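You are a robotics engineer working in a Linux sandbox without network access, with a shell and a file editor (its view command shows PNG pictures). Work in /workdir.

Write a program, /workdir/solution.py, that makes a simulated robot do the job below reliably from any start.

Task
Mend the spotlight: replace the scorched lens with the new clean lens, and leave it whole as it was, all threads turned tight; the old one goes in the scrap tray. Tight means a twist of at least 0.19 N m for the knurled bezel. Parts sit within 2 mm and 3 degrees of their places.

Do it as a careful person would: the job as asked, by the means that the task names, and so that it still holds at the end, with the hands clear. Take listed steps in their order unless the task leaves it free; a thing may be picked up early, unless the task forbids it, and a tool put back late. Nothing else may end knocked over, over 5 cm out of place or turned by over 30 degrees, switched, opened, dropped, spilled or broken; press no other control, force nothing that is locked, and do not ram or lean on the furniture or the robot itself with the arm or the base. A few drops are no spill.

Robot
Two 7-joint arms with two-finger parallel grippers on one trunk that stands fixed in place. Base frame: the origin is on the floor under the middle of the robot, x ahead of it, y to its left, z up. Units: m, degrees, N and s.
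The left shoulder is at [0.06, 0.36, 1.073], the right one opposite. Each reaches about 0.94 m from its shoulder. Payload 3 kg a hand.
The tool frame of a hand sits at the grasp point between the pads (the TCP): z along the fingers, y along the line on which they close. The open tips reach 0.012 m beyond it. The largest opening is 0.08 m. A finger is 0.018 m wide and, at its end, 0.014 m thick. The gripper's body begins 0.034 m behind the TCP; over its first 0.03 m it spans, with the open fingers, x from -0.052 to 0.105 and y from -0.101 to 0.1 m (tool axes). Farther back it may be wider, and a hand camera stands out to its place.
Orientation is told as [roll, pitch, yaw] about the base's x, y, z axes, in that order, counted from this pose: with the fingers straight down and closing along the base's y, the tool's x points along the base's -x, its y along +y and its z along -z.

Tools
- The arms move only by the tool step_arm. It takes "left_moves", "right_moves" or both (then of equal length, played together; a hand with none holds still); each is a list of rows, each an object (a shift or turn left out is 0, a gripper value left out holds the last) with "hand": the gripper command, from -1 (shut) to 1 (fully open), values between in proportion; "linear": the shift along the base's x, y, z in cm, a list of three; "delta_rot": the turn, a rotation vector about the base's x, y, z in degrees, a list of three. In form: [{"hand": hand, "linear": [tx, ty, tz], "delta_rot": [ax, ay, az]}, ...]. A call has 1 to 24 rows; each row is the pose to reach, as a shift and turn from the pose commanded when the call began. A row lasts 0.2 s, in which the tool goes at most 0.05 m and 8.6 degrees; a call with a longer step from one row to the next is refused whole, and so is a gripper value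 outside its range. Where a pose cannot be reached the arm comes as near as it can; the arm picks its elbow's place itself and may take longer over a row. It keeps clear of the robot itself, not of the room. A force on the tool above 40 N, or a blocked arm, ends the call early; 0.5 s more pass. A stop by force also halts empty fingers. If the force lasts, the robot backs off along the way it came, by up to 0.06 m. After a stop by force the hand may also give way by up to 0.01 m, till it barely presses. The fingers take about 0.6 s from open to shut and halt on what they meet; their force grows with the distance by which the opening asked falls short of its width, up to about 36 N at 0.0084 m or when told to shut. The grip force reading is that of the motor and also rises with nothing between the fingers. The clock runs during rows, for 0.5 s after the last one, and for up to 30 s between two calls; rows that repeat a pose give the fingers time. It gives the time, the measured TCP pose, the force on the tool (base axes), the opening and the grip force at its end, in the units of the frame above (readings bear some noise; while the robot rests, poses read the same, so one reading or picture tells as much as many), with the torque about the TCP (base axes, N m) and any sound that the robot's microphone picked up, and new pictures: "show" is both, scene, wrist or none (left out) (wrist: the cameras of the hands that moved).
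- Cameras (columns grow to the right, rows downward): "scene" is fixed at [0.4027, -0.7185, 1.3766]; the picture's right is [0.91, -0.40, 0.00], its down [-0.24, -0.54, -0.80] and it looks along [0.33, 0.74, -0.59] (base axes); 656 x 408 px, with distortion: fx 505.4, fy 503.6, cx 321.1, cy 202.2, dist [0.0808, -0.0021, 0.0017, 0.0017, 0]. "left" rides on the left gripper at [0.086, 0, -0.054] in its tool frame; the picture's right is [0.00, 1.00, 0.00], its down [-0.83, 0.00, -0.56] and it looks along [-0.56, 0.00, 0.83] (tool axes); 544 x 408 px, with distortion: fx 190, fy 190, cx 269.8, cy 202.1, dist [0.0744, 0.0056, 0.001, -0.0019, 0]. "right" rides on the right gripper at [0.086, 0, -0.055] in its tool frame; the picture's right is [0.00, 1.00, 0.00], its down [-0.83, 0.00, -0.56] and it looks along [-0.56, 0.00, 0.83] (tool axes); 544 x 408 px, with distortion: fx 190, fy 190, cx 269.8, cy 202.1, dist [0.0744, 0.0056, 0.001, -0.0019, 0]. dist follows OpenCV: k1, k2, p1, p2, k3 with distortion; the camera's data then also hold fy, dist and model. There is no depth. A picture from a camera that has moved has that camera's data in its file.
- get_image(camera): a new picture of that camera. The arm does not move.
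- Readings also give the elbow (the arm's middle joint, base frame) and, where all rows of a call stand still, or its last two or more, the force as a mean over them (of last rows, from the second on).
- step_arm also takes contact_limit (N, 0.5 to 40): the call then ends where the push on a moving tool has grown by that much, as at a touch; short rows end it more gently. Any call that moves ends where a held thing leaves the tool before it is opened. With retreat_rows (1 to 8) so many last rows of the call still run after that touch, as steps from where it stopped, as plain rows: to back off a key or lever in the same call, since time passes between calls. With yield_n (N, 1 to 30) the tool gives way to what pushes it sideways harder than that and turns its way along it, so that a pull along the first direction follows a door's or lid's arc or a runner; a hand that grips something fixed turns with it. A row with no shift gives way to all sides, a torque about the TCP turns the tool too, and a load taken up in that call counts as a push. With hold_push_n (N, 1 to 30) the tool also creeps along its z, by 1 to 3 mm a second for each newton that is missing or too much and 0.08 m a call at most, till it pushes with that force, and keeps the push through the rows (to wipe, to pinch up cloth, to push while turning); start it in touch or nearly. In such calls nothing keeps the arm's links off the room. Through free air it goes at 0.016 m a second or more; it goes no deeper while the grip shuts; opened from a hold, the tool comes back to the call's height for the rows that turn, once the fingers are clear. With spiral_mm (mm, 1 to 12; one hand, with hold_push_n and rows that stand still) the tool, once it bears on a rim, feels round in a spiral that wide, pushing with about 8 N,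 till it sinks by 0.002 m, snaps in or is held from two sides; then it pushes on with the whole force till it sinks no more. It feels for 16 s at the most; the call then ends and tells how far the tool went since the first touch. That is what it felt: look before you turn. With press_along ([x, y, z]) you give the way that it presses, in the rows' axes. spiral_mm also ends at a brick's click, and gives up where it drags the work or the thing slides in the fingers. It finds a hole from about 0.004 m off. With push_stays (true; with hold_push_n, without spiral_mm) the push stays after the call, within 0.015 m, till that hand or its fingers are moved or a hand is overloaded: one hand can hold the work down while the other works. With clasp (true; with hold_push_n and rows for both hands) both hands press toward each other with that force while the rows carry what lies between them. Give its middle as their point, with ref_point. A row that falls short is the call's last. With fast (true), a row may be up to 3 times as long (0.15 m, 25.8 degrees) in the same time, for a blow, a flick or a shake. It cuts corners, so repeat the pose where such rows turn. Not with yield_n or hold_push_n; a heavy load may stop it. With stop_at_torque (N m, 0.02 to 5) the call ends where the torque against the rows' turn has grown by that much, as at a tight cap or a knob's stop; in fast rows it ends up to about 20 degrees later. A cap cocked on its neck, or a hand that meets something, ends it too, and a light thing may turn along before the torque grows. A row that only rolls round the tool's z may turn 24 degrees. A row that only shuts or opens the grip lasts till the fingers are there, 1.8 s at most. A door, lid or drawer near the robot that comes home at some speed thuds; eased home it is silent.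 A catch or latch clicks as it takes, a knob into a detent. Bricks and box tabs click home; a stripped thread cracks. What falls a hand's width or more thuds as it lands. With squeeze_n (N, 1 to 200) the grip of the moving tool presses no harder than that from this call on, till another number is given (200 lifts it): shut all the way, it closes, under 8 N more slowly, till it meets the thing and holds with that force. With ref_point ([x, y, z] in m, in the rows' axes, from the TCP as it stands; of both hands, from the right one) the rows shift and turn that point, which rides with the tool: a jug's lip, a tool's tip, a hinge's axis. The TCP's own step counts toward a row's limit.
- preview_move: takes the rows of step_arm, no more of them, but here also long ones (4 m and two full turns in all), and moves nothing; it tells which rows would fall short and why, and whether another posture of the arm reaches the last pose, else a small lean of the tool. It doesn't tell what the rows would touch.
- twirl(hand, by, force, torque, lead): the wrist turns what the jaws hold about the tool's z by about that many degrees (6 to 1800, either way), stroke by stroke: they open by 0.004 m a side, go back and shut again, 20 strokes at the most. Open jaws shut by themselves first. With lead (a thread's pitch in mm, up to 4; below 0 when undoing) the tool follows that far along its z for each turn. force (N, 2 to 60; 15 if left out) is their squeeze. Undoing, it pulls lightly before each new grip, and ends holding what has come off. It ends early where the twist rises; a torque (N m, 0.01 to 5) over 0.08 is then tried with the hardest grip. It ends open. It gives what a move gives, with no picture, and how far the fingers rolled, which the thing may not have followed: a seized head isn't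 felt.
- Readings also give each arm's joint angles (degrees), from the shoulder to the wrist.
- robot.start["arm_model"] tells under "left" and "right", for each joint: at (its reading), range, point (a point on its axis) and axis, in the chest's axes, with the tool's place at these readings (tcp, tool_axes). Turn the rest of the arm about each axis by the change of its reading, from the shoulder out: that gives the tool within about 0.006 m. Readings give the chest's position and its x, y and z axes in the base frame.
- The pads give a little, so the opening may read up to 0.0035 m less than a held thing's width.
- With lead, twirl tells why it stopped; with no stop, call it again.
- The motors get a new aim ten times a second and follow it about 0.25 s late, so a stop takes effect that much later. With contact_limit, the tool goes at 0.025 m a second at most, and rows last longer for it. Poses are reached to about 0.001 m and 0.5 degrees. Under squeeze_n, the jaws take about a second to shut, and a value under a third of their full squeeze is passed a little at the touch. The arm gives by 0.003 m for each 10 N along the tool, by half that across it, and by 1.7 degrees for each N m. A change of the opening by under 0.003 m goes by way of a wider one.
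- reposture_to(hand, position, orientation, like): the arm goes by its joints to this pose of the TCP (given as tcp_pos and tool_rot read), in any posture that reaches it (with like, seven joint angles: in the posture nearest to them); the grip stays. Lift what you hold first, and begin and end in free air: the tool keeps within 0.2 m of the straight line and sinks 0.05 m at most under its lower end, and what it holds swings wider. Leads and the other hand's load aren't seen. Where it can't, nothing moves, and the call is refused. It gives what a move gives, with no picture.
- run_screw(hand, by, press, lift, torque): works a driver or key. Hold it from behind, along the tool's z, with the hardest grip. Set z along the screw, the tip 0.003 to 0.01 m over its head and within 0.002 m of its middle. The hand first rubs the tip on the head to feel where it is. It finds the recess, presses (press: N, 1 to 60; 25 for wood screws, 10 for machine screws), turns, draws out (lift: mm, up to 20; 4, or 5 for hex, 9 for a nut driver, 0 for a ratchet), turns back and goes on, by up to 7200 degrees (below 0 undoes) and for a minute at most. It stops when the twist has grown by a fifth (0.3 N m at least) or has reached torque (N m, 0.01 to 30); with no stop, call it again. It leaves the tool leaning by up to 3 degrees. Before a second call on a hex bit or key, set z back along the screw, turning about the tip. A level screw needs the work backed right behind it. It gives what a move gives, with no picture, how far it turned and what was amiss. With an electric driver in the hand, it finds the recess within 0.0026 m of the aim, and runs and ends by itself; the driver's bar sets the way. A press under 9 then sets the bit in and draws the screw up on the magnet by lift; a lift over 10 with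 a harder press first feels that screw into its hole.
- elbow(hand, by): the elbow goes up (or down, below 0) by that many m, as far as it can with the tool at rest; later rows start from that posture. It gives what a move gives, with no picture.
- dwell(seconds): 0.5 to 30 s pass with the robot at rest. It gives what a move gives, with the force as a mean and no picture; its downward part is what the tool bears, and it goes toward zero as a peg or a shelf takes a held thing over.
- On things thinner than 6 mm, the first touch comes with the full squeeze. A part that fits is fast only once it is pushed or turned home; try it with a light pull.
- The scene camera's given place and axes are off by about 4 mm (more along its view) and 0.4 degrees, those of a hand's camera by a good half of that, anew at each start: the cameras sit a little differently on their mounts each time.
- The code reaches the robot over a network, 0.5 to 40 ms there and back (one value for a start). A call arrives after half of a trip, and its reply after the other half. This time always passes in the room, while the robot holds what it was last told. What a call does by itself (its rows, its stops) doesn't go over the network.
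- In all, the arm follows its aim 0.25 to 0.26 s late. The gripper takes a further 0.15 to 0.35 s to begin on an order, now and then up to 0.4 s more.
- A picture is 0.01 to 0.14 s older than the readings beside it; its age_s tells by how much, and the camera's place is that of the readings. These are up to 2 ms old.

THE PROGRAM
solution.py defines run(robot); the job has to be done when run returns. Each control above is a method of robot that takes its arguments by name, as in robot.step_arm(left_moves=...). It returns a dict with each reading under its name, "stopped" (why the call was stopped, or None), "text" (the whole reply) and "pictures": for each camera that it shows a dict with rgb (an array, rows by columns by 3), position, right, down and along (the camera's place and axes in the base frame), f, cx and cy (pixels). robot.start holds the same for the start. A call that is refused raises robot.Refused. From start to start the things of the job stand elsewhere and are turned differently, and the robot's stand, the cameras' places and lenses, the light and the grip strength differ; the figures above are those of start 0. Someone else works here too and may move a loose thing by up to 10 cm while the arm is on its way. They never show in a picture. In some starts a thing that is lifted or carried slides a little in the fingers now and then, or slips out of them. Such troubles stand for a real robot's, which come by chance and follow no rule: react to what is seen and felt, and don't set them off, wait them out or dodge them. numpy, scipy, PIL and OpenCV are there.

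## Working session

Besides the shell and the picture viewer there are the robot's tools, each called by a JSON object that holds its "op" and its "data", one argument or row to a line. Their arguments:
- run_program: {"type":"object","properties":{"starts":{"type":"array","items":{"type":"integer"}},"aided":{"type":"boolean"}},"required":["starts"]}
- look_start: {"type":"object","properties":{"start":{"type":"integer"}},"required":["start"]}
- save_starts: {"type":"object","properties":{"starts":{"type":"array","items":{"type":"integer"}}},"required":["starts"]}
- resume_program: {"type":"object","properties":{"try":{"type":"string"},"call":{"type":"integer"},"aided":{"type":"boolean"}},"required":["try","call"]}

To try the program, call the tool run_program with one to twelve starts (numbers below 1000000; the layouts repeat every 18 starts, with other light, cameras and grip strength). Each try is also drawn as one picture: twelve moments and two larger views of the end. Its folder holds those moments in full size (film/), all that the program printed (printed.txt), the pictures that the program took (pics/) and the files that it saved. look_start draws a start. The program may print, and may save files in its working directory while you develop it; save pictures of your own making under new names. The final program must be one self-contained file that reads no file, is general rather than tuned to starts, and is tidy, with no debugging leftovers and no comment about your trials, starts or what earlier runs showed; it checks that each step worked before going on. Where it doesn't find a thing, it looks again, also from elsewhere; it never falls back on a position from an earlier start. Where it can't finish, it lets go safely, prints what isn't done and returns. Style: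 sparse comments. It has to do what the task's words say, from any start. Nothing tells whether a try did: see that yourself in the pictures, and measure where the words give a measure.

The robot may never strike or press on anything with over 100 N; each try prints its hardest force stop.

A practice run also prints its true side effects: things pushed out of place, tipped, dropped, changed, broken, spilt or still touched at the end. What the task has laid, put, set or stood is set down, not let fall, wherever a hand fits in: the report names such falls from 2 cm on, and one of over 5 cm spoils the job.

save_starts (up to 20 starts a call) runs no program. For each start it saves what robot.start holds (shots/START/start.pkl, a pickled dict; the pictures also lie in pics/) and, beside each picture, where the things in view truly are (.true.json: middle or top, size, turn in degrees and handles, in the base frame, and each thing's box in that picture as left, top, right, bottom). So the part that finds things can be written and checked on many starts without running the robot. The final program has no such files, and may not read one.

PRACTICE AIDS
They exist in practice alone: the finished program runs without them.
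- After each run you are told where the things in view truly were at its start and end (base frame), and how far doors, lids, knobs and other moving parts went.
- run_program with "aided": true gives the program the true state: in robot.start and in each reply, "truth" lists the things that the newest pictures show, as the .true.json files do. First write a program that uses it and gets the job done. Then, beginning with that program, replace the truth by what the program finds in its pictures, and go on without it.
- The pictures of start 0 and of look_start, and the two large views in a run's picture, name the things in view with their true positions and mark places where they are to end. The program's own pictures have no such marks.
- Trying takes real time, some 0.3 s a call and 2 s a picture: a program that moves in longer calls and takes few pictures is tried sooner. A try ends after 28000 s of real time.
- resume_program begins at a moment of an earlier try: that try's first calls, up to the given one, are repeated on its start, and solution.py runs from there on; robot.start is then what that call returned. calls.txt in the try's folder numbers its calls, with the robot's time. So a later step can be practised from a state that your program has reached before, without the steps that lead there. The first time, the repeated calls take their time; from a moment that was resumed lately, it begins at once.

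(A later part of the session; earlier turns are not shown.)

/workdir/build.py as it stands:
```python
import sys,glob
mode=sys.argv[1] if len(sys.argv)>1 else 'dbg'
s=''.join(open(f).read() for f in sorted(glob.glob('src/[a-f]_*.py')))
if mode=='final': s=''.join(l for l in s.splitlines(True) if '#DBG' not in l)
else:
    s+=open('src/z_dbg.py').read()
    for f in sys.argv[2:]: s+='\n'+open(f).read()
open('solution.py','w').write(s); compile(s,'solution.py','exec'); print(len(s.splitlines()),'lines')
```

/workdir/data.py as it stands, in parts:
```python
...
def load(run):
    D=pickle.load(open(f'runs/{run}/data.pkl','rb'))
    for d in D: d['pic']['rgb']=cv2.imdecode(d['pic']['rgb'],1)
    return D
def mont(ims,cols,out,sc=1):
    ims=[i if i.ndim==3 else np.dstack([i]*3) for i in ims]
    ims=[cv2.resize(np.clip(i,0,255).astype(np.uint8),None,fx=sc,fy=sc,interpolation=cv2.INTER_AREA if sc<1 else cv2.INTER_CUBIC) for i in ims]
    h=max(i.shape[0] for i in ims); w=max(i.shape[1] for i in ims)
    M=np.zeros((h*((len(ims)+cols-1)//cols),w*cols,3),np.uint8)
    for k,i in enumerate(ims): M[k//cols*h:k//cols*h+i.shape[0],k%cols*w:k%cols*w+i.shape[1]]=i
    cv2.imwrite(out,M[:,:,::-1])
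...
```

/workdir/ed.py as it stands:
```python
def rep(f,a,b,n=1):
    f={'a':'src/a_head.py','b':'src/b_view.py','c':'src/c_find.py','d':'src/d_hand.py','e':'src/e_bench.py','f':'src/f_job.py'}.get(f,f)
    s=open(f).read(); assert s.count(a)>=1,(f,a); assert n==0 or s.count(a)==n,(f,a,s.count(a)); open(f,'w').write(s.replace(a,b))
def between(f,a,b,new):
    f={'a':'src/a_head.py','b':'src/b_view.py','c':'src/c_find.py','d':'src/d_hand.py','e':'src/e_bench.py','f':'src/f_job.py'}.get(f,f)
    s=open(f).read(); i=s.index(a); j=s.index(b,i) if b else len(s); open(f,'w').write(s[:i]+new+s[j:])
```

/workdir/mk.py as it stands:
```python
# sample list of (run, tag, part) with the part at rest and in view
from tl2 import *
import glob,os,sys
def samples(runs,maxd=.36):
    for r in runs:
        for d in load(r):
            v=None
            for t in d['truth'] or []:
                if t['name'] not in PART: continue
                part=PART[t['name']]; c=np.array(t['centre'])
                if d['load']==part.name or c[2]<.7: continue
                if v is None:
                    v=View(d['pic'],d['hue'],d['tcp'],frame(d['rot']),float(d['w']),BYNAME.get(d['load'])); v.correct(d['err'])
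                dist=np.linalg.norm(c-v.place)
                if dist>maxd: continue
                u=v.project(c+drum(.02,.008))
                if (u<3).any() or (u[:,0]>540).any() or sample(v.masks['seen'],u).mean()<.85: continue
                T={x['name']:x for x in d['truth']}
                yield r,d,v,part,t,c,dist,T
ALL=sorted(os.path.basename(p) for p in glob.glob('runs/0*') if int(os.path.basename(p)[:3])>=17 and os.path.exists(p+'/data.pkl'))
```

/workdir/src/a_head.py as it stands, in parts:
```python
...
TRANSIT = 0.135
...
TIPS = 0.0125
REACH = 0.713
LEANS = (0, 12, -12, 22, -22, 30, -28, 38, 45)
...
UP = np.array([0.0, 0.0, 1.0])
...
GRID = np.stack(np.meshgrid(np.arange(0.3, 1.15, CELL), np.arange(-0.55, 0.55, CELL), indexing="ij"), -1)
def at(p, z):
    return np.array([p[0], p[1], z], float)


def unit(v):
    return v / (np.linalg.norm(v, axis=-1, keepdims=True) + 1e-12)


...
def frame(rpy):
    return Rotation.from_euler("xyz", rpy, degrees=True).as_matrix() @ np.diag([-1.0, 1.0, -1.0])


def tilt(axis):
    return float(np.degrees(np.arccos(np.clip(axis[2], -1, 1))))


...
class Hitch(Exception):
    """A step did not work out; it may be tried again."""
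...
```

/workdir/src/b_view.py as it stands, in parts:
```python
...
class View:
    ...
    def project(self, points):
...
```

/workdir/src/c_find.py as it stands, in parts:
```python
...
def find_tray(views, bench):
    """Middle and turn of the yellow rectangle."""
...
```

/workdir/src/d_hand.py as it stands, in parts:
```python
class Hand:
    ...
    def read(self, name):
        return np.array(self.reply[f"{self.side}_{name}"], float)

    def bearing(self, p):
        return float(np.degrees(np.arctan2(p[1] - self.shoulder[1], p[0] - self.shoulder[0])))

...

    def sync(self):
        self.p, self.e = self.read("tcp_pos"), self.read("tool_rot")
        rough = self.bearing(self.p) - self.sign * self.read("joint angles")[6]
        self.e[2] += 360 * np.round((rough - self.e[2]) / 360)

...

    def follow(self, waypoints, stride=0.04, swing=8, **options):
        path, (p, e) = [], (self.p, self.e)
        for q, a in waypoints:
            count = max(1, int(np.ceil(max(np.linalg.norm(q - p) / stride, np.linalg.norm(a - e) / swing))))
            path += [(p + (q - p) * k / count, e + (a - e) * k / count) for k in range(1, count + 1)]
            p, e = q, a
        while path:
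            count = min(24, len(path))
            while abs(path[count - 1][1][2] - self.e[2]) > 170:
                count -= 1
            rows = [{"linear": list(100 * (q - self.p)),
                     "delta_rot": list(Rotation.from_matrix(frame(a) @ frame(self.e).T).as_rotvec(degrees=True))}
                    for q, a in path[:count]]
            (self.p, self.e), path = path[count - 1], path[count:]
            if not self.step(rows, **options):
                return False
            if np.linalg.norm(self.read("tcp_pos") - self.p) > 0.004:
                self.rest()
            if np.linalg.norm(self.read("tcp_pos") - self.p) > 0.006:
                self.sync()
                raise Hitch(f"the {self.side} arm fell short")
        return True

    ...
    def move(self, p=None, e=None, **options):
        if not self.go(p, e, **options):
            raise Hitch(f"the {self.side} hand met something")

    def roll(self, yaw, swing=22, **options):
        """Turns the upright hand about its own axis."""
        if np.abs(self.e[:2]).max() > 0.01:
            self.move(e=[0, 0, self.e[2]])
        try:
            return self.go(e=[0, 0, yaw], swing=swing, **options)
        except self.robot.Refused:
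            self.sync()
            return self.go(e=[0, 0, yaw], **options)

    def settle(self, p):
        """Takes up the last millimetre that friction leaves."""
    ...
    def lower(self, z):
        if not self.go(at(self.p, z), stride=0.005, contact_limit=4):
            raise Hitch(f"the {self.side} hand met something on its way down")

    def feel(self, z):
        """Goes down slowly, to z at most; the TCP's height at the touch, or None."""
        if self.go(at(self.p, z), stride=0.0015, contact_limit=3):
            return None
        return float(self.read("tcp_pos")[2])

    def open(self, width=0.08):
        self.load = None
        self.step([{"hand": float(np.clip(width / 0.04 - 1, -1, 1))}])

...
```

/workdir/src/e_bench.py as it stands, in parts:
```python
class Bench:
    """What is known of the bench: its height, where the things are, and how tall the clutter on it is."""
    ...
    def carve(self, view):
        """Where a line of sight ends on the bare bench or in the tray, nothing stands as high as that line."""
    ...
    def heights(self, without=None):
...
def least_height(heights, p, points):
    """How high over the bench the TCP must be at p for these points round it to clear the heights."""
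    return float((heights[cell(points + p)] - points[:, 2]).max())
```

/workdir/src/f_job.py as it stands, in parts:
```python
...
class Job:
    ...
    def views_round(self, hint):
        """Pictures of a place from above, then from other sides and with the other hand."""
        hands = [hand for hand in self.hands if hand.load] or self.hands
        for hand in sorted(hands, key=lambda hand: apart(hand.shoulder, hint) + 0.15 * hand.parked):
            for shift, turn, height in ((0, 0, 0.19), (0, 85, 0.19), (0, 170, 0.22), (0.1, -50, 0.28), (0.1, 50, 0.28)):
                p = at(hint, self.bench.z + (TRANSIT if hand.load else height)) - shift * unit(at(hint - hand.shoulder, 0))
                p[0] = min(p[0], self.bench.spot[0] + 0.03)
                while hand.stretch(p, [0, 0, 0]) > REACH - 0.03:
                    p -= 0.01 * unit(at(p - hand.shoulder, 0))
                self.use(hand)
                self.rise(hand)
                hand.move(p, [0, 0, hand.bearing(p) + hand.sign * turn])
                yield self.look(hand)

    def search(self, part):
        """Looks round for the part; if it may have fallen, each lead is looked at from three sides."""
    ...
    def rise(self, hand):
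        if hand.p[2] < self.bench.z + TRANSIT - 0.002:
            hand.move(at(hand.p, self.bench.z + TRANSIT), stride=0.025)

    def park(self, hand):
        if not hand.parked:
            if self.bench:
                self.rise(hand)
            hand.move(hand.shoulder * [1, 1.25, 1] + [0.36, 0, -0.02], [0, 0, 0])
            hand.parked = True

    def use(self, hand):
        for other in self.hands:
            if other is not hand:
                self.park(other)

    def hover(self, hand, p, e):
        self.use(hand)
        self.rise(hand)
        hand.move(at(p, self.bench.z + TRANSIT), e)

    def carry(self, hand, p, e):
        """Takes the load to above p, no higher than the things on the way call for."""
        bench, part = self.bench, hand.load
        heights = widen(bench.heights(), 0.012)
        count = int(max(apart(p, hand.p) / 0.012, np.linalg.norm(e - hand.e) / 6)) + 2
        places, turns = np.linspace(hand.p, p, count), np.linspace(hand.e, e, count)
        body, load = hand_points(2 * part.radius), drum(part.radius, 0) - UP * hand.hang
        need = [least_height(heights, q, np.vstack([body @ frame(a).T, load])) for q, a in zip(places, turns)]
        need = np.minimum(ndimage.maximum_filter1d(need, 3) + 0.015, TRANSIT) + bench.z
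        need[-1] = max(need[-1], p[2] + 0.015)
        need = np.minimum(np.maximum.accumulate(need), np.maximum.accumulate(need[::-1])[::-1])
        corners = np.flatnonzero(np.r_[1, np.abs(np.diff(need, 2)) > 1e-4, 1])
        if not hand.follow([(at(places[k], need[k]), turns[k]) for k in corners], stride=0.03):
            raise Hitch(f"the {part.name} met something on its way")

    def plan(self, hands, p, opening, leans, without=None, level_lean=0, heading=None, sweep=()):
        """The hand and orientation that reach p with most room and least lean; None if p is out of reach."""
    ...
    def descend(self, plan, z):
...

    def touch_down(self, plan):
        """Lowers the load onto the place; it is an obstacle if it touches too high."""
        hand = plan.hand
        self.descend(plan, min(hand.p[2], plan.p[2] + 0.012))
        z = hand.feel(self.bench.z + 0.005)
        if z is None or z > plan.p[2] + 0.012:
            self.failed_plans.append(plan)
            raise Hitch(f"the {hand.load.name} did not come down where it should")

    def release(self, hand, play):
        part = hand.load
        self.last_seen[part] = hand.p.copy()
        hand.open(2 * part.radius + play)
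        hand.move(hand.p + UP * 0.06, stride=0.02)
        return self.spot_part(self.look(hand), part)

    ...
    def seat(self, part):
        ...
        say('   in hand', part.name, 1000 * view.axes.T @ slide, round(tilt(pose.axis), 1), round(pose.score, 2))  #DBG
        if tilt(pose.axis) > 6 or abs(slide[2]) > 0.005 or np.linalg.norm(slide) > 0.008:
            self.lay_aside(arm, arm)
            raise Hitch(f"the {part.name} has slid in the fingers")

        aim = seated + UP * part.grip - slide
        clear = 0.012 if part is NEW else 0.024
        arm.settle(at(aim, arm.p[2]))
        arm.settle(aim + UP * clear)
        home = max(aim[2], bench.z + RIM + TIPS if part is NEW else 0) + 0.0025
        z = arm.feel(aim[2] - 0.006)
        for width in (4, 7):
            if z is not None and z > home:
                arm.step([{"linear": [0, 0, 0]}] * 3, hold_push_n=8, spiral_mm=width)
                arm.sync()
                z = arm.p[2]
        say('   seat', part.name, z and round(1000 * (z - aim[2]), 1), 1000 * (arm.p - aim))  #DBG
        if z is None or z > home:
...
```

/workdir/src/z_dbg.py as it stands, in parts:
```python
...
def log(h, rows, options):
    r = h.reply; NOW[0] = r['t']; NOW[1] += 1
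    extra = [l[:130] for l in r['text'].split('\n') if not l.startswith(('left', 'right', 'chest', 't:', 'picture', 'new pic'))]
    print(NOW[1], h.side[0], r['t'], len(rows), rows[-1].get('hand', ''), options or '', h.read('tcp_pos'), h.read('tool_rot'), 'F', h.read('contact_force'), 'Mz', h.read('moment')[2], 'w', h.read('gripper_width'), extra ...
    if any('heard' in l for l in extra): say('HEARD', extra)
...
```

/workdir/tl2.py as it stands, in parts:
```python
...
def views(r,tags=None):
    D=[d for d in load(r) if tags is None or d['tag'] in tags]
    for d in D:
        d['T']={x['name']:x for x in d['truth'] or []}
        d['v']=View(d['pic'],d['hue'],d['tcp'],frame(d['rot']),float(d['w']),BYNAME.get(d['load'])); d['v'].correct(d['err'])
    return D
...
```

```bash
cd /workdir && sed -n '/^115 r/,/^139 r/p' runs/024_start69/moves.txt | grep -v "cand\|aside" | cut -c1-230; echo; sed -n '/^151 l/,/^159 /p;/^176 r/,/^190 r/p' runs/024_start67/moves.txt | grep -v "cand\|aside\|truth" | cut -c1-330
```

```text
115 r 201.1 21   [0.6272 0.0258 0.8911] [ 0.5  0.  38.9] F [ 0.4  0.4 -0.8] Mz 0.01 w 0.0728 
116 r 202.6 5   [0.6283 0.0264 0.8751] [ 0.3 -0.1 -0.3] F [0.8 0.2 0.3] Mz -0.01 w 0.0728 
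117 r 203.7 1 0.9750000000000001  [0.6275 0.0258 0.8749] [ 0.3 -0.1 -0.3] F [-0.6  0.3  0.3] Mz -0.01 w 0.0789 
118 r 204.6 2  {'show': 'wrist'} [0.6275 0.0257 0.8748] [ 0.3 -0.1 -0.3] F [-0.7  1.  -0.8] Mz -0.02 w 0.0789 
      truth [('clean', [0.78, 0.11, 0.749], 0), ('knurl', [0.629, 0.026, 0.753], 180), ('scorc', [0.765, -0.01, 0.827], 0), ('scrap', [0.816, -0.16, 0.752], 0)]
119 r 205.5 1   [0.629  0.0255 0.8751] [ 0.3 -0.1 -0.3] F [-0.5 -0.2 -0.3] Mz 0.02 w 0.0789 
120 r 206.2 1   [0.6297 0.0264 0.8753] [ 0.3 -0.1 -0.3] F [0.6 0.2 0. ] Mz 0.01 w 0.0789 
121 r 209.7 15  {'contact_limit': 4} [0.6288 0.0261 0.8017] [ 0.3  0.  -0.2] F [ 1.4 -0.2 -0.1] Mz 0.0 w 0.0789 
122 r 210.6 2  {'show': 'wrist'} [0.6287 0.0261 0.8018] [ 0.3  0.  -0.1] F [-0.2 -1.4 -1.1] Mz -0.02 w 0.0789 
      truth [('clean', [0.78, 0.11, 0.749], 0), ('knurl', [0.629, 0.026, 0.753], 180), ('scorc', [0.765, -0.01, 0.827], 0), ('scrap', [0.816, -0.16, 0.752], 0)]
123 r 211.5 1   [0.6287 0.0261 0.8017] [ 0.3  0.  -0.1] F [ 0.4  0.6 -0.4] Mz 0.0 w 0.0789 
124 r 212.2 1   [0.6281 0.027  0.8019] [ 0.3  0.  -0.1] F [ 0.7  0.4 -0.5] Mz -0.02 w 0.0789 
125 r 212.9 1   [0.6282 0.0269 0.802 ] [ 0.3  0.  -0.1] F [-0.2  0.2 -0.5] Mz 0.0 w 0.0789 
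126 r 213.6 1   [0.6298 0.0265 0.8007] [ 0.3  0.  -0.2] F [-0.3  0.6  0. ] Mz 0.01 w 0.0789 
127 r 216.1 10  {'contact_limit': 4} [0.6292 0.0262 0.7553] [ 0.3  0.  -0.1] F [-0.3 -0.2 -0.6] Mz 0.0 w 0.0789 
128 r 216.8 1   [0.6293 0.0262 0.7555] [ 0.3  0.  -0.1] F [-0.6  0.6 -0.2] Mz -0.01 w 0.0789 
129 r 217.6 1   [0.6285 0.0271 0.7554] [ 0.3  0.  -0.1] F [-0.6 -0.5  0.5] Mz 0.01 w 0.0789 
130 r 218.3 1   [0.6289 0.026  0.7566] [ 0.3  0.  -0.1] F [0.9 0.2 0.7] Mz 0.01 w 0.0789 
131 r 219.0 1   [0.6298 0.028  0.7565] [ 0.3  0.  -0.1] F [ 0.4 -0.3  0.2] Mz -0.02 w 0.0789 
132 r 221.4 1 -1 {'squeeze_n': 25} [0.6298 0.0279 0.7565] [ 0.3  0.  -0.1] F [ 0.9 -0.2  0.6] Mz 0.02 w 0.0587 
   right it bezel (180, 90)
133 r 225.6 7   [ 0.6206 -0.0878  0.7726] [  0.4   0.2 -44.4] F [0.1 0.8 2. ] Mz -0.02 w 0.0579 
134 r 226.5 2  {'show': 'wrist'} [ 0.6206 -0.0879  0.7726] [  0.4   0.2 -44.3] F [ 0.2 -0.4  2.8] Mz 0.0 w 0.0579 
      truth [('clean', [0.78, 0.11, 0.749], 0), ('knurl', [0.619, -0.086, 0.753], 180), ('scorc', [0.765, -0.01, 0.827], 0), ('scrap', [0.816, -0.16, 0.752], 0)]
135 r 227.5 1  {'contact_limit': 4} [ 0.6205 -0.0881  0.7725] [  0.4   0.1 -44.3] F [-0.7  0.1 -0.2] Mz 0.01 w 0.0579 ["stopped in row 1 (right hand): the force on the tool changed by as much as was asked; the commanded pose now l
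HITCH remove_bezel Hitch('the right hand met something on its way down')
136 r 230.3 9   [ 0.6451 -0.0175  0.7716] [ -0.2   0.1 -39.5] F [-0.2 -1.3  4.2] Mz 0.02 w 0.0579 
137 r 231.2 2  {'show': 'wrist'} [ 0.6451 -0.0175  0.7716] [ -0.1   0.1 -39.5] F [-0.1 -1.4  2.6] Mz 0.02 w 0.0579 
      truth [('clean', [0.78, 0.11, 0.749], 0), ('knurl', [0.643, -0.016, 0.753], 180), ('scorc', [0.765, -0.01, 0.827], 0), ('scrap', [0.816, -0.16, 0.752], 0)]
138 r 232.2 1  {'contact_limit': 4} [ 0.6451 -0.0173  0.7716] [ -0.1   0.1 -39.5] F [-0.5  0.7  0.6] Mz 0.01 w 0.0579 ["stopped in row 1 (right hand): the force on the tool changed by as much as was asked; the commanded pose now l
HITCH remove_bezel Hitch('the right hand met something on its way down')
139 r 233.7 3   [0.6518 0.0318 0.7719] [ -0.1  -0.1 -36.7] F [-0.5  0.1  0.5] Mz -0.02 w 0.0579 

151 l 246.8 6   [0.6577 0.2255 0.8724] [   0.5   45.  -179.8] F [ 0.3  0.6 -0.1] Mz -0.02 w 0.0793 
152 l 248.8 1 0.625  [0.6584 0.2237 0.8727] [   0.4   45.  -179.8] F [0.1 0.5 0.1] Mz 0.02 w 0.0652 
153 l 249.8 2  {'show': 'wrist'} [0.6583 0.2236 0.8727] [   0.4   45.  -179.8] F [ 0.3  0.  -0.2] Mz 0.0 w 0.0652 
154 l 250.7 1   [0.6583 0.2236 0.8728] [   0.4   45.  -179.8] F [-0.3  0.2 -0.3] Mz 0.01 w 0.0652 
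155 l 251.5 1   [0.66   0.2242 0.8752] [   0.4   45.  -179.9] F [-0.1 -1.1 -0.2] Mz -0.01 w 0.0652 
156 l 252.2 1   [0.6585 0.2239 0.8754] [   0.5   45.  -179.8] F [ 0.3 -0.5 -0.3] Mz -0.02 w 0.0652 
157 l 255.5 15  {'contact_limit': 4} [0.6581 0.2227 0.8137] [   0.5   45.  -179.8] F [ 1.   0.2 -0.5] Mz 0.03 w 0.0652 
158 l 256.5 2   [0.658  0.2228 0.8136] [   0.4   45.  -179.8] F [ 0.4 -0.1  0. ] Mz -0.01 w 0.0652 
HITCH remove_bezel Hitch('the left arm fell short')
   plan bezel 0 (98, 'right', array([0.6583, 0.2236, 0.7593]), array([  0.,  45., 180.]))
159 l 257.7 3   [0.6585 0.223  0.8741] [   0.4   45.  -179.9] F [-0.2  0.2  0.5] Mz -0.02 w 0.0652 
176 r 285.4 1 -1 {'squeeze_n': 25} [0.6602 0.2235 0.7591] [  0.1  45.  179.8] F [-1.6  1.1  1. ] Mz 0.01 w 0.0583 
   right it bezel ()
177 r 287.8 7   [0.6975 0.1126 0.776 ] [ -0.4  45.  166.6] F [ 0.2  0.6 -0.4] Mz -0.03 w 0.0583 
178 r 288.7 2  {'show': 'wrist'} [0.6977 0.1127 0.7761] [ -0.3  45.  166.6] F [ 1.4 -0.5 -0.4] Mz -0.01 w 0.0583 
179 r 289.5 1  {'contact_limit': 4} [0.6979 0.1128 0.7733] [ -0.3  45.  166.6] F [ 0.1  0.5 -0.4] Mz -0.01 w 0.0583 
180 r 292.6 20  {'contact_limit': 3} [0.6978 0.1127 0.7594] [ -0.3  45.  166.6] F [ 0.6  0.6 -0.2] Mz 0.01 w 0.0583 ["stopped in row 12 (right hand): the force on the tool changed by as much as was asked; the commanded pose now lies on the row's li"]
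181 r 293.5 1 0.8250000000000002  [0.6979 0.1126 0.7594] [ -0.3  45.  166.6] F [ 0.2 -0.1 -0.3] Mz 0.03 w 0.0733 
182 r 294.6 3   [0.6968 0.1131 0.8182] [  0.2  45.  166.6] F [ 0.9  1.  -0.5] Mz 0.0 w 0.0733 
183 r 295.6 2  {'show': 'wrist'} [0.6971 0.1132 0.8184] [  0.2  45.1 166.5] F [-0.4  0.2 -0.4] Mz 0.03 w 0.0733 
184 r 296.9 3   [0.6972 0.1138 0.8738] [  0.3  45.  166.6] F [-0.2 -0.1  0.1] Mz 0.01 w 0.0733 
185 r 299.2 18   [0.6837 0.1046 0.8973] [  0.1  26.  112.4] F [-0.2  1.1 -0.3] Mz -0.02 w 0.0733 
186 r 300.2 2   [0.6841 0.1045 0.8973] [  0.1  26.  112.4] F [-0.3 -0.2  0.2] Mz -0.01 w 0.0733 
HITCH remove_bezel Hitch('the right arm fell short')
187 r 301.0 11   [0.6828 0.1044 0.8974] [  0.1  26.  111.9] F [-0.4  1.1 -0.3] Mz 0.0 w 0.0733 
188 r 301.9 2   [0.683  0.1041 0.8976] [  0.1  26.  111.9] F [-0.2 -0.3 -0.3] Mz -0.02 w 0.0733 
HITCH remove_bezel Hitch('the right arm fell short')
189 r 302.9 10   [0.6802 0.103  0.9   ] [ -0.4  24.5 107.7] F [-0.9 -0.1 -0.3] Mz -0.02 w 0.0733 
190 r 303.8 2   [0.6802 0.1031 0.8996] [ -0.3  24.5 107.8] F [-0.4 -0.1 -0.7] Mz -0.02 w 0.0733 
```

```bash
cd /workdir && cat > hm.py <<'EOF'
# height map of a run up to a call: hm.py run tag [tag...]
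from mk import *
import sys,re
def rebuild(r,tag):
    L=open(f'runs/{r}/log.txt').read(); m=re.search(r'calibrated (\S+) \[\s*(\S+)\s+(\S+?)\s*\]',L)
    bench=Bench(float(m[1]),np.array([float(m[2]),float(m[3])]))
    D=views(r,range(tag+1))
    for d in D: bench.carve(d['v'])
    bench.tray=find_tray([d['v'] for d in D[:2]],bench.z)
    return bench,D
def picture(bench,D,hs=None):
    h=bench.heights() if hs is None else hs
    im=cv2.applyColorMap(np.uint8(h/.12*255),cv2.COLORMAP_JET)[:,:,::-1].copy()
    v=D[0]['v']; top=[cv2.remap(d['pic']['rgb'],d['v'].project(np.dstack([GRID,np.full(GRID.shape[:2],bench.z)])).astype(np.float32),None,cv2.INTER_LINEAR) for d in (D[0],D[1])]
    top=np.where((GRID[...,1]>0)[...,None],*(top if D[0]['tcp'][1]>0 else top[::-1]))
    return [x[60:290][::-1,::-1] for x in (im,top)]
if __name__=='__main__':
    ims=[]
    for a in sys.argv[1:]:
        r,t=a.split(':'); ims+=picture(*rebuild(r,int(t)))
    mont(ims,2,'tmp/a.png',2)
EOF
python hm.py 024_start66:174 024_start67:150
```

```text
(no output)
```

View /workdir/tmp/a.png

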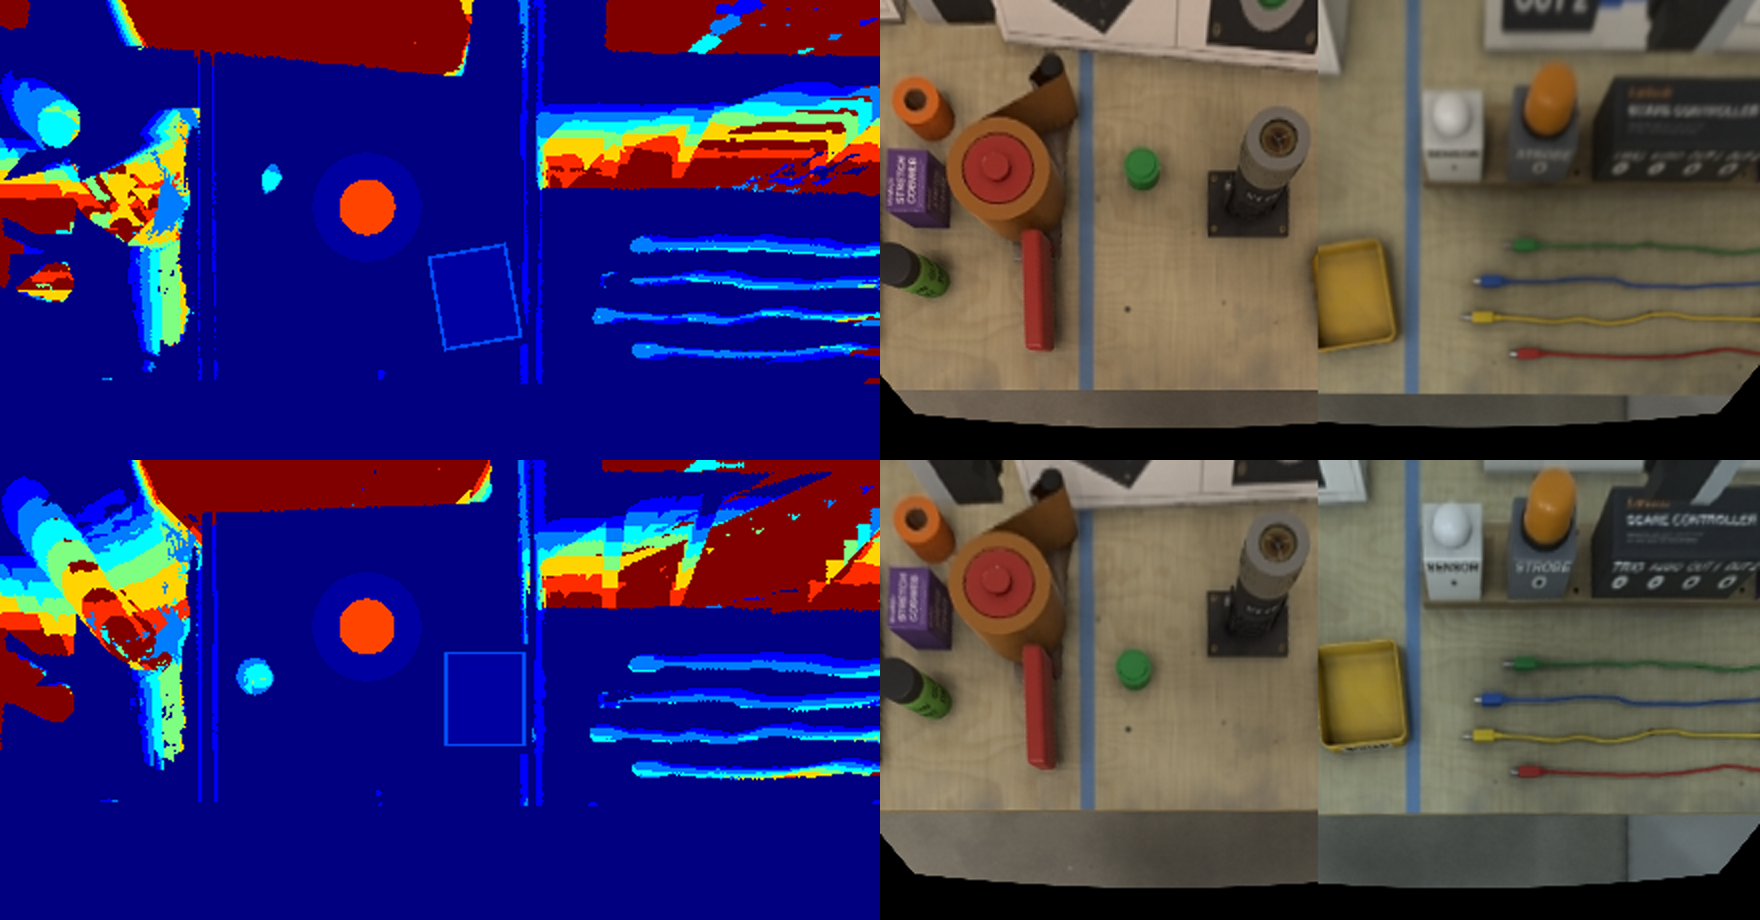

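```bash
cd /workdir && cat > tmp/e4.py <<'EOF'
import sys; sys.path.insert(0,'.')
from ed import *
rep('a','    return float(np.degrees(np.arccos(np.clip(axis[2], -1, 1))))','    return round(np.degrees(np.arccos(np.clip(axis[2], -1, 1))))')
between('f','    def touch_down(','    def release(','''    def touch_down(self, plan):
        """Lowers the load onto the place; a touch higher than a slide in the fingers explains is an obstacle."""
        hand, highest = plan.hand, plan.p[2] + plan.hand.load.height - 0.003
        self.descend(plan, min(hand.p[2], highest + 0.003))
        z = hand.feel(self.bench.z + 0.005)
        if z is None or z > highest:
            self.failed_plans.append(plan)
            raise Hitch(f"the {hand.load.name} did not come down where it should")

''')
rep('f','''ndimage.maximum_filter1d(need, 3) + 0.015, TRANSIT) + bench.z
        need[-1] = max(need[-1], p[2] + 0.015)''','''ndimage.maximum_filter1d(need, 3) + 0.025, TRANSIT) + bench.z
        need[-1] = max(need[-1], p[2] + 0.025)''')
rep('f','''        arm.settle(aim + UP * clear)
''','''        arm.lower(aim[2] + clear)
        arm.settle(aim + UP * clear)
''')
EOF
python tmp/e4.py; cat > solution.py <<'EOF'
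import numpy as np
def run(robot):
    def show(r, tag):
        print(tag, r['t'], r['right_tcp_pos'], r['right_tool_rot'], r['right_joint angles'], r['right_elbow'], r['stopped'], [l for l in r['text'].split('\n') if not l.startswith(('left', 'right', 'chest', 't:'))])
    show(robot.start, 'start')
    show(robot.step_arm(right_moves=[{'linear': [0, 0, 4 * k]} for k in (1, 2, 3)]), 'up')
    try:
        show(robot.reposture_to(hand='right', position=[0.42, -0.45, 1.053], orientation=[0, 0, 0], like=[5.8, -16.5, 7.6, 142.5, 2.7, 53.8, 11.5]), 'reposture')
    except robot.Refused as e: print('refused', e)
EOF
```

```text
(no output)
```

{"op": "resume_program", "data": {
  "try": "024_start67",
  "call": 186
}}

```text
start 67: the program ran to its end; ended at 306 s after 2 calls; force stops 0; side effects: none; picture: runs/025_start67/film.png
truly, at the start (base frame, m): clean lens middle [0.754, 0.23, 0.749], turned 88.0 degrees; knurled bezel middle [0.815, 0.09, 0.825], turned -90.0 degrees; scorched lens middle [0.815, 0.09, 0.827], turned -90.0 degrees; scrap top [0.723, -0.058, 0.744], turned -84.0 degrees; glow paint jar middle [0.72, 0.48, 0.767], turned -90.0 degrees; yellow plug middle [0.679, -0.202, 0.746], turned -90.0 degrees; red plug middle [0.635, -0.259, 0.746], turned -90.0 degrees; blue plug middle [0.723, -0.214, 0.746], turned -90.0 degrees; red tape gun middle [0.784, 0.356, 0.769], turned 2.0 degrees; scrap tray middle [0.723, -0.058, 0.752], turned -84.0 degrees; green plug middle [0.767, -0.252, 0.746], turned -90.0 degrees; cobweb pack middle [0.82, 0.48, 0.758], turned -2.0 degrees; wall kit carton right bottom flap middle [0.68, 0.62, 0.744], turned to -0.0 degrees (shut 90.0, open 0.0)
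truly, at the end (base frame, m): 
truly, parts that move: wall kit carton right bottom flap turns from 90 (shut) to 0 (open) degrees: -0 at the start, -0 to -0 on the way, -0 at the end; wall kit carton right wall turns from 90 (shut) to 0 (open) degrees: 2 at the start, 2 to 2 on the way, 2 at the end; wall kit carton back bottom flap turns from 90 (shut) to 0 (open) degrees: 0 at the start, 0 to 0 on the way, 0 at the end; wall kit carton back wall turns from 90 (shut) to 0 (open) degrees: 178 at the start, 178 to 178 on the way, 178 at the end; wall kit carton right top flap turns from 90 (shut) to 0 (open) degrees: -0 at the start, -0 to -0 on the way, -0 at the end
start 300.2 [0.6842, 0.1044, 0.8971] [0.1, 26.0, 112.4] [40.8, 73.9, 8.1, 26.0, -31.8, 90.8, -66.1] [0.301, -0.1376, 1.0842] None []
up 301.8 [0.6837, 0.1025, 0.937] [-0.1, 26.1, 112.4] [45.4, 69.6, -8.5, 28.5, -16.6, 91.1, -69.6] [0.2999, -0.1368, 1.1069] None []
reposture 306.0 [0.4203, -0.4505, 1.0529] [0.1, -0.1, 0.0] [-5.8, -30.6, -7.9, 151.3, -4.6, 59.0, -10.3] [-0.0333, -0.3607, 1.3866] None []
```

```bash
cd /workdir && cat > t20.py <<'EOF'
import json,numpy as np,pickle,glob
for s in range(18):
    T={t['name']:t for f in glob.glob(f'shots/{s}/pics/*.true.json') for t in (lambda j: j if isinstance(j,list) else j.get('things') or list(j.values())[0])(json.load(open(f)))}
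    st=pickle.load(open(f'shots/{s}/start.pkl','rb')); c=np.array(st['chest position'])
    def stretch(p,z): 
        return [round(float(np.hypot(np.hypot(p[0]-c[0]-.06,p[1]-c[1]-sg*.36)-.088,z+.207-c[2])),4) for sg in (1,-1)]
    b=T['knurled bezel']['centre']; n=T['clean lens']['centre']; t=T['scrap tray']['centre']
    print(s,c,b[:2],stretch(b,.829),'lens',n[:2],stretch(n,.76),'tray',t[:2],stretch(t,.764))
EOF
python t20.py; grep -m3 "calibrated" runs/024_start67/log.txt; sed -n '/^24 l/,/^82 l/p' runs/024_start67/moves.txt | cut -c1-170 | head -40
```

```text
0 [-1.000e-04  1.000e-04  1.073e+00] [0.765, -0.11] [0.7603, 0.6611] lens [0.786, 0.0] [0.7302, 0.7301] tray [0.66, -0.25] [0.7745, 0.532]
[23 33.9]    calibrated 0.7398 [0.8153 0.09  ] [ 0.1543  0.3049  1.1703 -3.5338 -1.2293 -0.7914]
24 l 36.2 1 1.0  [0.8157 0.0888 0.8647] [ -0.1   0.  170.3] F [-0.3  0.  -0.5] Mz 0.03 w 0.0799 
25 l 37.0 1   [0.8157 0.0888 0.8647] [ -0.1   0.  170.3] F [-0.7 -0.4  0.3] Mz -0.01 w 0.0799 
26 l 37.7 1   [0.8157 0.0888 0.8647] [ -0.1   0.  170.3] F [-0.8 -0.8  0. ] Mz -0.01 w 0.0799 
27 l 38.5 1   [0.8157 0.0888 0.8647] [ -0.1   0.  170.3] F [0.4 1.8 0. ] Mz 0.0 w 0.0799 
28 l 39.2 1   [0.8159 0.0888 0.8661] [ -0.1   0.  170.3] F [ 0.7 -0.9  0.1] Mz 0.05 w 0.0799 
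29 l 39.9 1   [0.8154 0.0902 0.8658] [ -0.1   0.  170.3] F [0.3 0.6 0.5] Mz -0.03 w 0.0799 
30 l 42.1 8  {'contact_limit': 4} [0.8149 0.0915 0.829 ] [ -0.1  -0.1 170.3] F [ 0.3 -0.2 -0.1] Mz -0.01 w 0.0799 
31 l 42.8 1   [0.8149 0.0915 0.8293] [ -0.1   0.  170.3] F [-0.5 -0.4 -0.4] Mz -0.01 w 0.0799 
32 l 43.5 1   [0.8153 0.0899 0.8288] [ -0.1   0.  170.3] F [ 0.4 -0.6  0.8] Mz 0.01 w 0.0799 
33 l 45.1 1 -1 {'squeeze_n': 25} [0.8153 0.0899 0.829 ] [ -0.1   0.  170.3] F [ 0.1 -0.3  0.8] Mz 0.01 w 0.0577 
34 l 49.0 17  {'stop_at_torque': 1.2} [0.8146 0.0902 0.8298] [ -0.1   0.  -19.6] F [-7.5  5.7  4.7] Mz -0.05 w 0.0574 
35 l 51.0 7  {'stop_at_torque': 1.2} [0.8147 0.0899 0.8302] [-0.1  0.1 50.6] F [-11.4   4.    4.6] Mz -0.07 w 0.0574 
36 l 53.0 1 1.0  [0.8147 0.0898 0.8302] [-0.1  0.1 50.7] F [-0.1  1.1  0.3] Mz 0.0 w 0.0799 
37 l 54.9 7   [0.8161 0.0898 0.8288] [   0.    -0.1 -102.9] F [0.3 0.7 0.8] Mz -0.01 w 0.0799 
38 l 56.2 4   [0.8157 0.09   0.8283] [  0.3  -0.1 170. ] F [ 0.2  0.6 -0.1] Mz 0.01 w 0.0799 
39 l 57.0 1   [0.8157 0.0901 0.8292] [  0.3   0.  170.4] F [ 0.1  0.  -0.8] Mz 0.01 w 0.0799 
40 l 58.7 1 -1 {'squeeze_n': 25} [0.8158 0.09   0.8293] [  0.3   0.  170.4] F [-0.5  0.8  0.5] Mz -0.03 w 0.0576 
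41 l 60.6 7  {'stop_at_torque': 1.2} [0.8146 0.0905 0.83  ] [  0.3  -0.1 -36.6] F [-9.2  4.   3.8] Mz -0.02 w 0.0576 
42 l 62.0 4  {'stop_at_torque': 1.2} [0.8145 0.0895 0.8306] [ 0.3 -0.1 50.6] F [-10.5   2.9   5.1] Mz 0.06 w 0.0576 
43 l 63.5 1 1.0  [0.8144 0.0895 0.8306] [ 0.3 -0.1 50.8] F [-0.2  0.3 -0.4] Mz 0.0 w 0.0796 
44 l 65.5 7   [0.8149 0.0902 0.8292] [   0.    -0.1 -102.8] F [-0.1  0.1 -0.2] Mz 0.02 w 0.0796 
45 l 66.9 4   [0.8153 0.0904 0.8291] [ -0.1   0.1 170.1] F [ 0.5 -0.4 -0.4] Mz -0.01 w 0.0796 
46 l 67.6 1   [0.8153 0.09   0.831 ] [ -0.1   0.1 170.5] F [-0.2 -1.3 -1.3] Mz 0.0 w 0.0796 
47 l 69.7 1 -1 {'squeeze_n': 25} [0.8153 0.0898 0.8309] [ -0.1   0.1 170.5] F [ 0.  -0.5 -1.1] Mz 0.01 w 0.0576 
48 l 71.7 7  {'stop_at_torque': 1.2} [0.8149 0.0903 0.8316] [ -0.1   0.  -36.6] F [-8.9  3.5  0.8] Mz -0.02 w 0.0576 
49 l 73.1 4  {'stop_at_torque': 1.2} [0.8149 0.0899 0.8321] [ 0.   0.  50.6] F [-11.4   5.5   1.7] Mz -0.02 w 0.0576 
50 l 75.6 1 1.0  [0.815  0.09   0.8309] [-0.1  0.  50.6] F [ 0.2 -0.4  0.4] Mz 0.0 w 0.0801 
51 l 77.7 7   [0.8149 0.0901 0.8305] [   0.     0.2 -102.7] F [ 0.2 -0.1 -0.9] Mz 0.01 w 0.0801 
52 l 79.0 4   [0.8151 0.0899 0.8304] [  0.    0.2 169.6] F [-0.1 -1.4  0.2] Mz -0.01 w 0.0801 
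53 l 79.8 1   [0.8146 0.0899 0.8317] [  0.1   0.1 170.3] F [ 0.   0.4 -0.3] Mz 0.0 w 0.0801 
54 l 80.6 1   [0.816  0.0898 0.8328] [  0.2   0.1 170.2] F [ 0.2  0.  -0.8] Mz -0.02 w 0.0801 
55 l 81.4 1   [0.8152 0.0905 0.8319] [  0.1   0.1 170.3] F [ 0.1  0.  -0.6] Mz -0.03 w 0.0801 
56 l 83.1 1 -1 {'squeeze_n': 25} [0.815  0.0901 0.8319] [  0.1   0.1 170.3] F [-0.3 -0.4  1. ] Mz -0.01 w 0.0573 
57 l 85.0 7  {'stop_at_torque': 1.2} [0.815  0.0899 0.8329] [  0.2   0.  -36.8] F [ 0.7  0.5 -0.6] Mz -0.01 w 0.0573 
58 l 86.4 4  {'stop_at_torque': 1.2} [0.815  0.0901 0.8334] [ 0.2  0.  50.6] F [-8.3  2.3  4.1] Mz 0.03 w 0.0573 
59 l 87.9 1 1.0  [0.815  0.0901 0.8334] [ 0.2  0.  50.8] F [-0.1 -0.2 -0.7] Mz 0.0 w 0.0799 
60 l 89.9 7   [0.8149 0.0899 0.8317] [   0.     0.1 -103. ] F [-0.5 -0.3 -0.1] Mz 0.03 w 0.0799 
61 l 91.2 4   [0.8147 0.0897 0.8324] [  0.2  -0.1 169.8] F [-0.3  0.3 -1.5] Mz 0.01 w 0.0799 
62 l 91.9 1   [0.8144 0.0897 0.8335] [  0.2  -0.1 170.3] F [-0.9  0.6 -0.1] Mz -0.01 w 0.0799 
63 l 92.7 1   [0.816  0.0898 0.8348] [  0.3  -0.1 170.3] F [-0.9  0.2  0.6] Mz 0.02 w 0.0799 Traceback (most recent call last):
  File "/workdir/t20.py", line 7, in <module>
    b=T['knurled bezel']['centre']; n=T['clean lens']['centre']; t=T['scrap tray']['centre']
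                                                                   ~^^^^^^^^^^^^^^
KeyError: 'scrap tray'
```

```bash
cd /workdir && sed -i "s/n=T\['clean lens'\]\['centre'\]; t=T\['scrap tray'\]\['centre'\]/n=T.get('clean lens',{'centre':[0,0]})['centre']; t=T.get('scrap tray',T.get('scrap',{'centre':[0,0]})).get('centre',[0,0])/; s/print(s,c,/print(s,c.round(3),/" t20.py && python t20.py
```

```text
0 [-0.     0.     1.073] [0.765, -0.11] [0.7603, 0.6611] lens [0.786, 0.0] [0.7302, 0.7301] tray [0.66, -0.25] [0.7745, 0.532]
1 [-0.     0.     1.073] [0.815, -0.11] [0.8024, 0.7084] lens [0.701, -0.041] [0.6767, 0.637] tray [0, 0] [0.2952, 0.2951]
2 [ 0.    -0.     1.073] [0.765, 0.09] [0.6679, 0.7493] lens [0.699, -0.059] [0.6843, 0.6274] tray [0.64, 0.078] [0.5661, 0.6469]
3 [0.    0.    1.073] [0.765, -0.01] [0.7092, 0.7] lens [0.668, 0.138] [0.5692, 0.7058] tray [0.669, -0.17] [0.7266, 0.5592]
4 [-0.    -0.     1.073] [0.765, -0.01] [0.7092, 0.7002] lens [0.878, 0.083] [0.7829, 0.849] tray [0.691, -0.176] [0.7469, 0.5785]
5 [ 0.    -0.     1.073] [0.765, 0.09] [0.6678, 0.7491] lens [0.819, -0.035] [0.7747, 0.7451] tray [0.633, 0.095] [0.5526, 0.6516]
6 [0.    0.    1.073] [0.765, -0.01] [0.7091, 0.6999] lens [0.735, -0.131] [0.7542, 0.6336] tray [0.669, 0.058] [0.6005, 0.6585]
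7 [-0.    -0.     1.073] [0.765, 0.09] [0.668, 0.7494] lens [0.662, 0.055] [0.5964, 0.652] tray [0.707, -0.058] [0.6899, 0.6344]
8 [ 0.    -0.     1.073] [0.765, -0.01] [0.709, 0.7001] lens [0.712, 0.087] [0.6277, 0.7105] tray [0.653, -0.132] [0.6899, 0.5567]
9 [-0.     0.     1.073] [0.765, -0.11] [0.7603, 0.6611] lens [0.583, -0.069] [0.5981, 0.5215] tray [0.625, -0.186] [0.7053, 0.5135]
10 [0.    0.    1.073] [0.765, -0.01] [0.709, 0.6999] lens [0.775, 0.097] [0.6819, 0.7678] tray [0.639, 0.035] [0.5848, 0.6212]
11 [-0.     0.     1.073] [0.765, 0.09] [0.668, 0.7493] lens [0.633, 0.155] [0.5313, 0.6906] tray [0.64, 0.0] [0.6034, 0.6033]
12 [-0.    -0.     1.073] [0.765, 0.09] [0.668, 0.7494] lens [0.803, 0.22] [0.6765, 0.8613] tray [0.651, -0.044] [0.6361, 0.5912]
13 [-0.    -0.     1.073] [0.815, 0.09] [0.7149, 0.7919] lens [0.754, 0.23] [0.6272, 0.8298] tray [0.723, -0.058] [0.7033, 0.6487]
14 [ 0.    -0.     1.073] [0.765, -0.01] [0.7091, 0.7001] lens [0.676, 0.088] [0.5949, 0.6819] tray [0.635, -0.12] [0.6688, 0.5447]
15 [-0.     0.     1.073] [0.765, -0.01] [0.7093, 0.7003] lens [0.78, 0.11] [0.6826, 0.7792] tray [0.816, -0.16] [0.836, 0.7017]
16 [0.    0.    1.073] [0.765, 0.04] [0.6872, 0.7234] lens [0.66, 0.147] [0.5588, 0.7054] tray [0.773, -0.096] [0.7651, 0.6799]
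17 [0.    0.    1.073] [0.815, -0.11] [0.8021, 0.7082] lens [0.645, 0.035] [0.5907, 0.6268] tray [0, 0] [0.2951, 0.2951]
```

```bash
cd /workdir && cat > tmp/e5.py <<'EOF'
import sys; sys.path.insert(0,'.')
from ed import *
rep('a','REACH = 0.713','REACH = 0.717')
rep('d','''    def sync(self):''','''    def pulled_in(self, p, e, reach=REACH):
        while self.stretch(p, e) > reach:
            p = p - 0.003 * unit(at(p - self.shoulder, 0))
        return p

    def sync(self):''')
rep('d','''    def follow(self, waypoints, stride=0.04, swing=8, **options):
        path, (p, e) = [], (self.p, self.e)
''','''    def path(self, waypoints, stride, swing):
        path, (p, e) = [], (self.p, self.e)
''')
rep('d','''            p, e = q, a
        while path:
''','''            p, e = q, a
        return path

    def follow(self, waypoints, stride=0.045, swing=8, **options):
        path = self.path(waypoints, stride, swing)
        while path:
''')
rep('d','''    def roll(self,''','''    def travel(self, waypoints, stride=0.04):
        """Goes through free air, bending its way toward the shoulder where a lean would take it out of reach."""
        if not self.follow([(self.pulled_in(q, a), a) for q, a in self.path(waypoints, stride, 7.9)]):
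            raise Hitch(f"the {self.side} hand met something on its way")

    def roll(self,''')
rep('f','''                while hand.stretch(p, [0, 0, 0]) > REACH - 0.03:
                    p -= 0.01 * unit(at(p - hand.shoulder, 0))
                self.use(hand)
                self.rise(hand)
                hand.move(p, [0, 0, hand.bearing(p) + hand.sign * turn])
''','''                p = hand.pulled_in(p, [0, 0, 0], REACH - 0.03)
                self.use(hand)
                self.rise(hand)
                hand.travel([(p, np.array([0, 0, hand.bearing(p) + hand.sign * turn]))])
''')
rep('f','''            hand.move(hand.shoulder * [1, 1.25, 1] + [0.36, 0, -0.02], [0, 0, 0])
''','''            hand.travel([(hand.shoulder * [1, 1.25, 1] + [0.36, 0, -0.02], np.zeros(3))])
''')
rep('f','''        hand.move(at(p, self.bench.z + TRANSIT), e)
''','''        hand.travel([(at(p, self.bench.z + TRANSIT), np.array(e, float))])
''')
rep('f','''        need = [least_height(heights, q, np.vstack([body @ frame(a).T, load])) for q, a in zip(places, turns)]
''','''        need = [least_height(heights, hand.pulled_in(q, a), np.vstack([body @ frame(a).T, load]))
                for q, a in zip(places, turns)]
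''')
rep('f','''        if not hand.follow([(at(places[k], need[k]), turns[k]) for k in corners], stride=0.03):
            raise Hitch(f"the {part.name} met something on its way")
''','''        hand.travel([(at(places[k], need[k]), turns[k]) for k in corners], stride=0.03)
''')
EOF
python tmp/e5.py; python build.py dbg x_inject.py
```

```text
1241 lines
```

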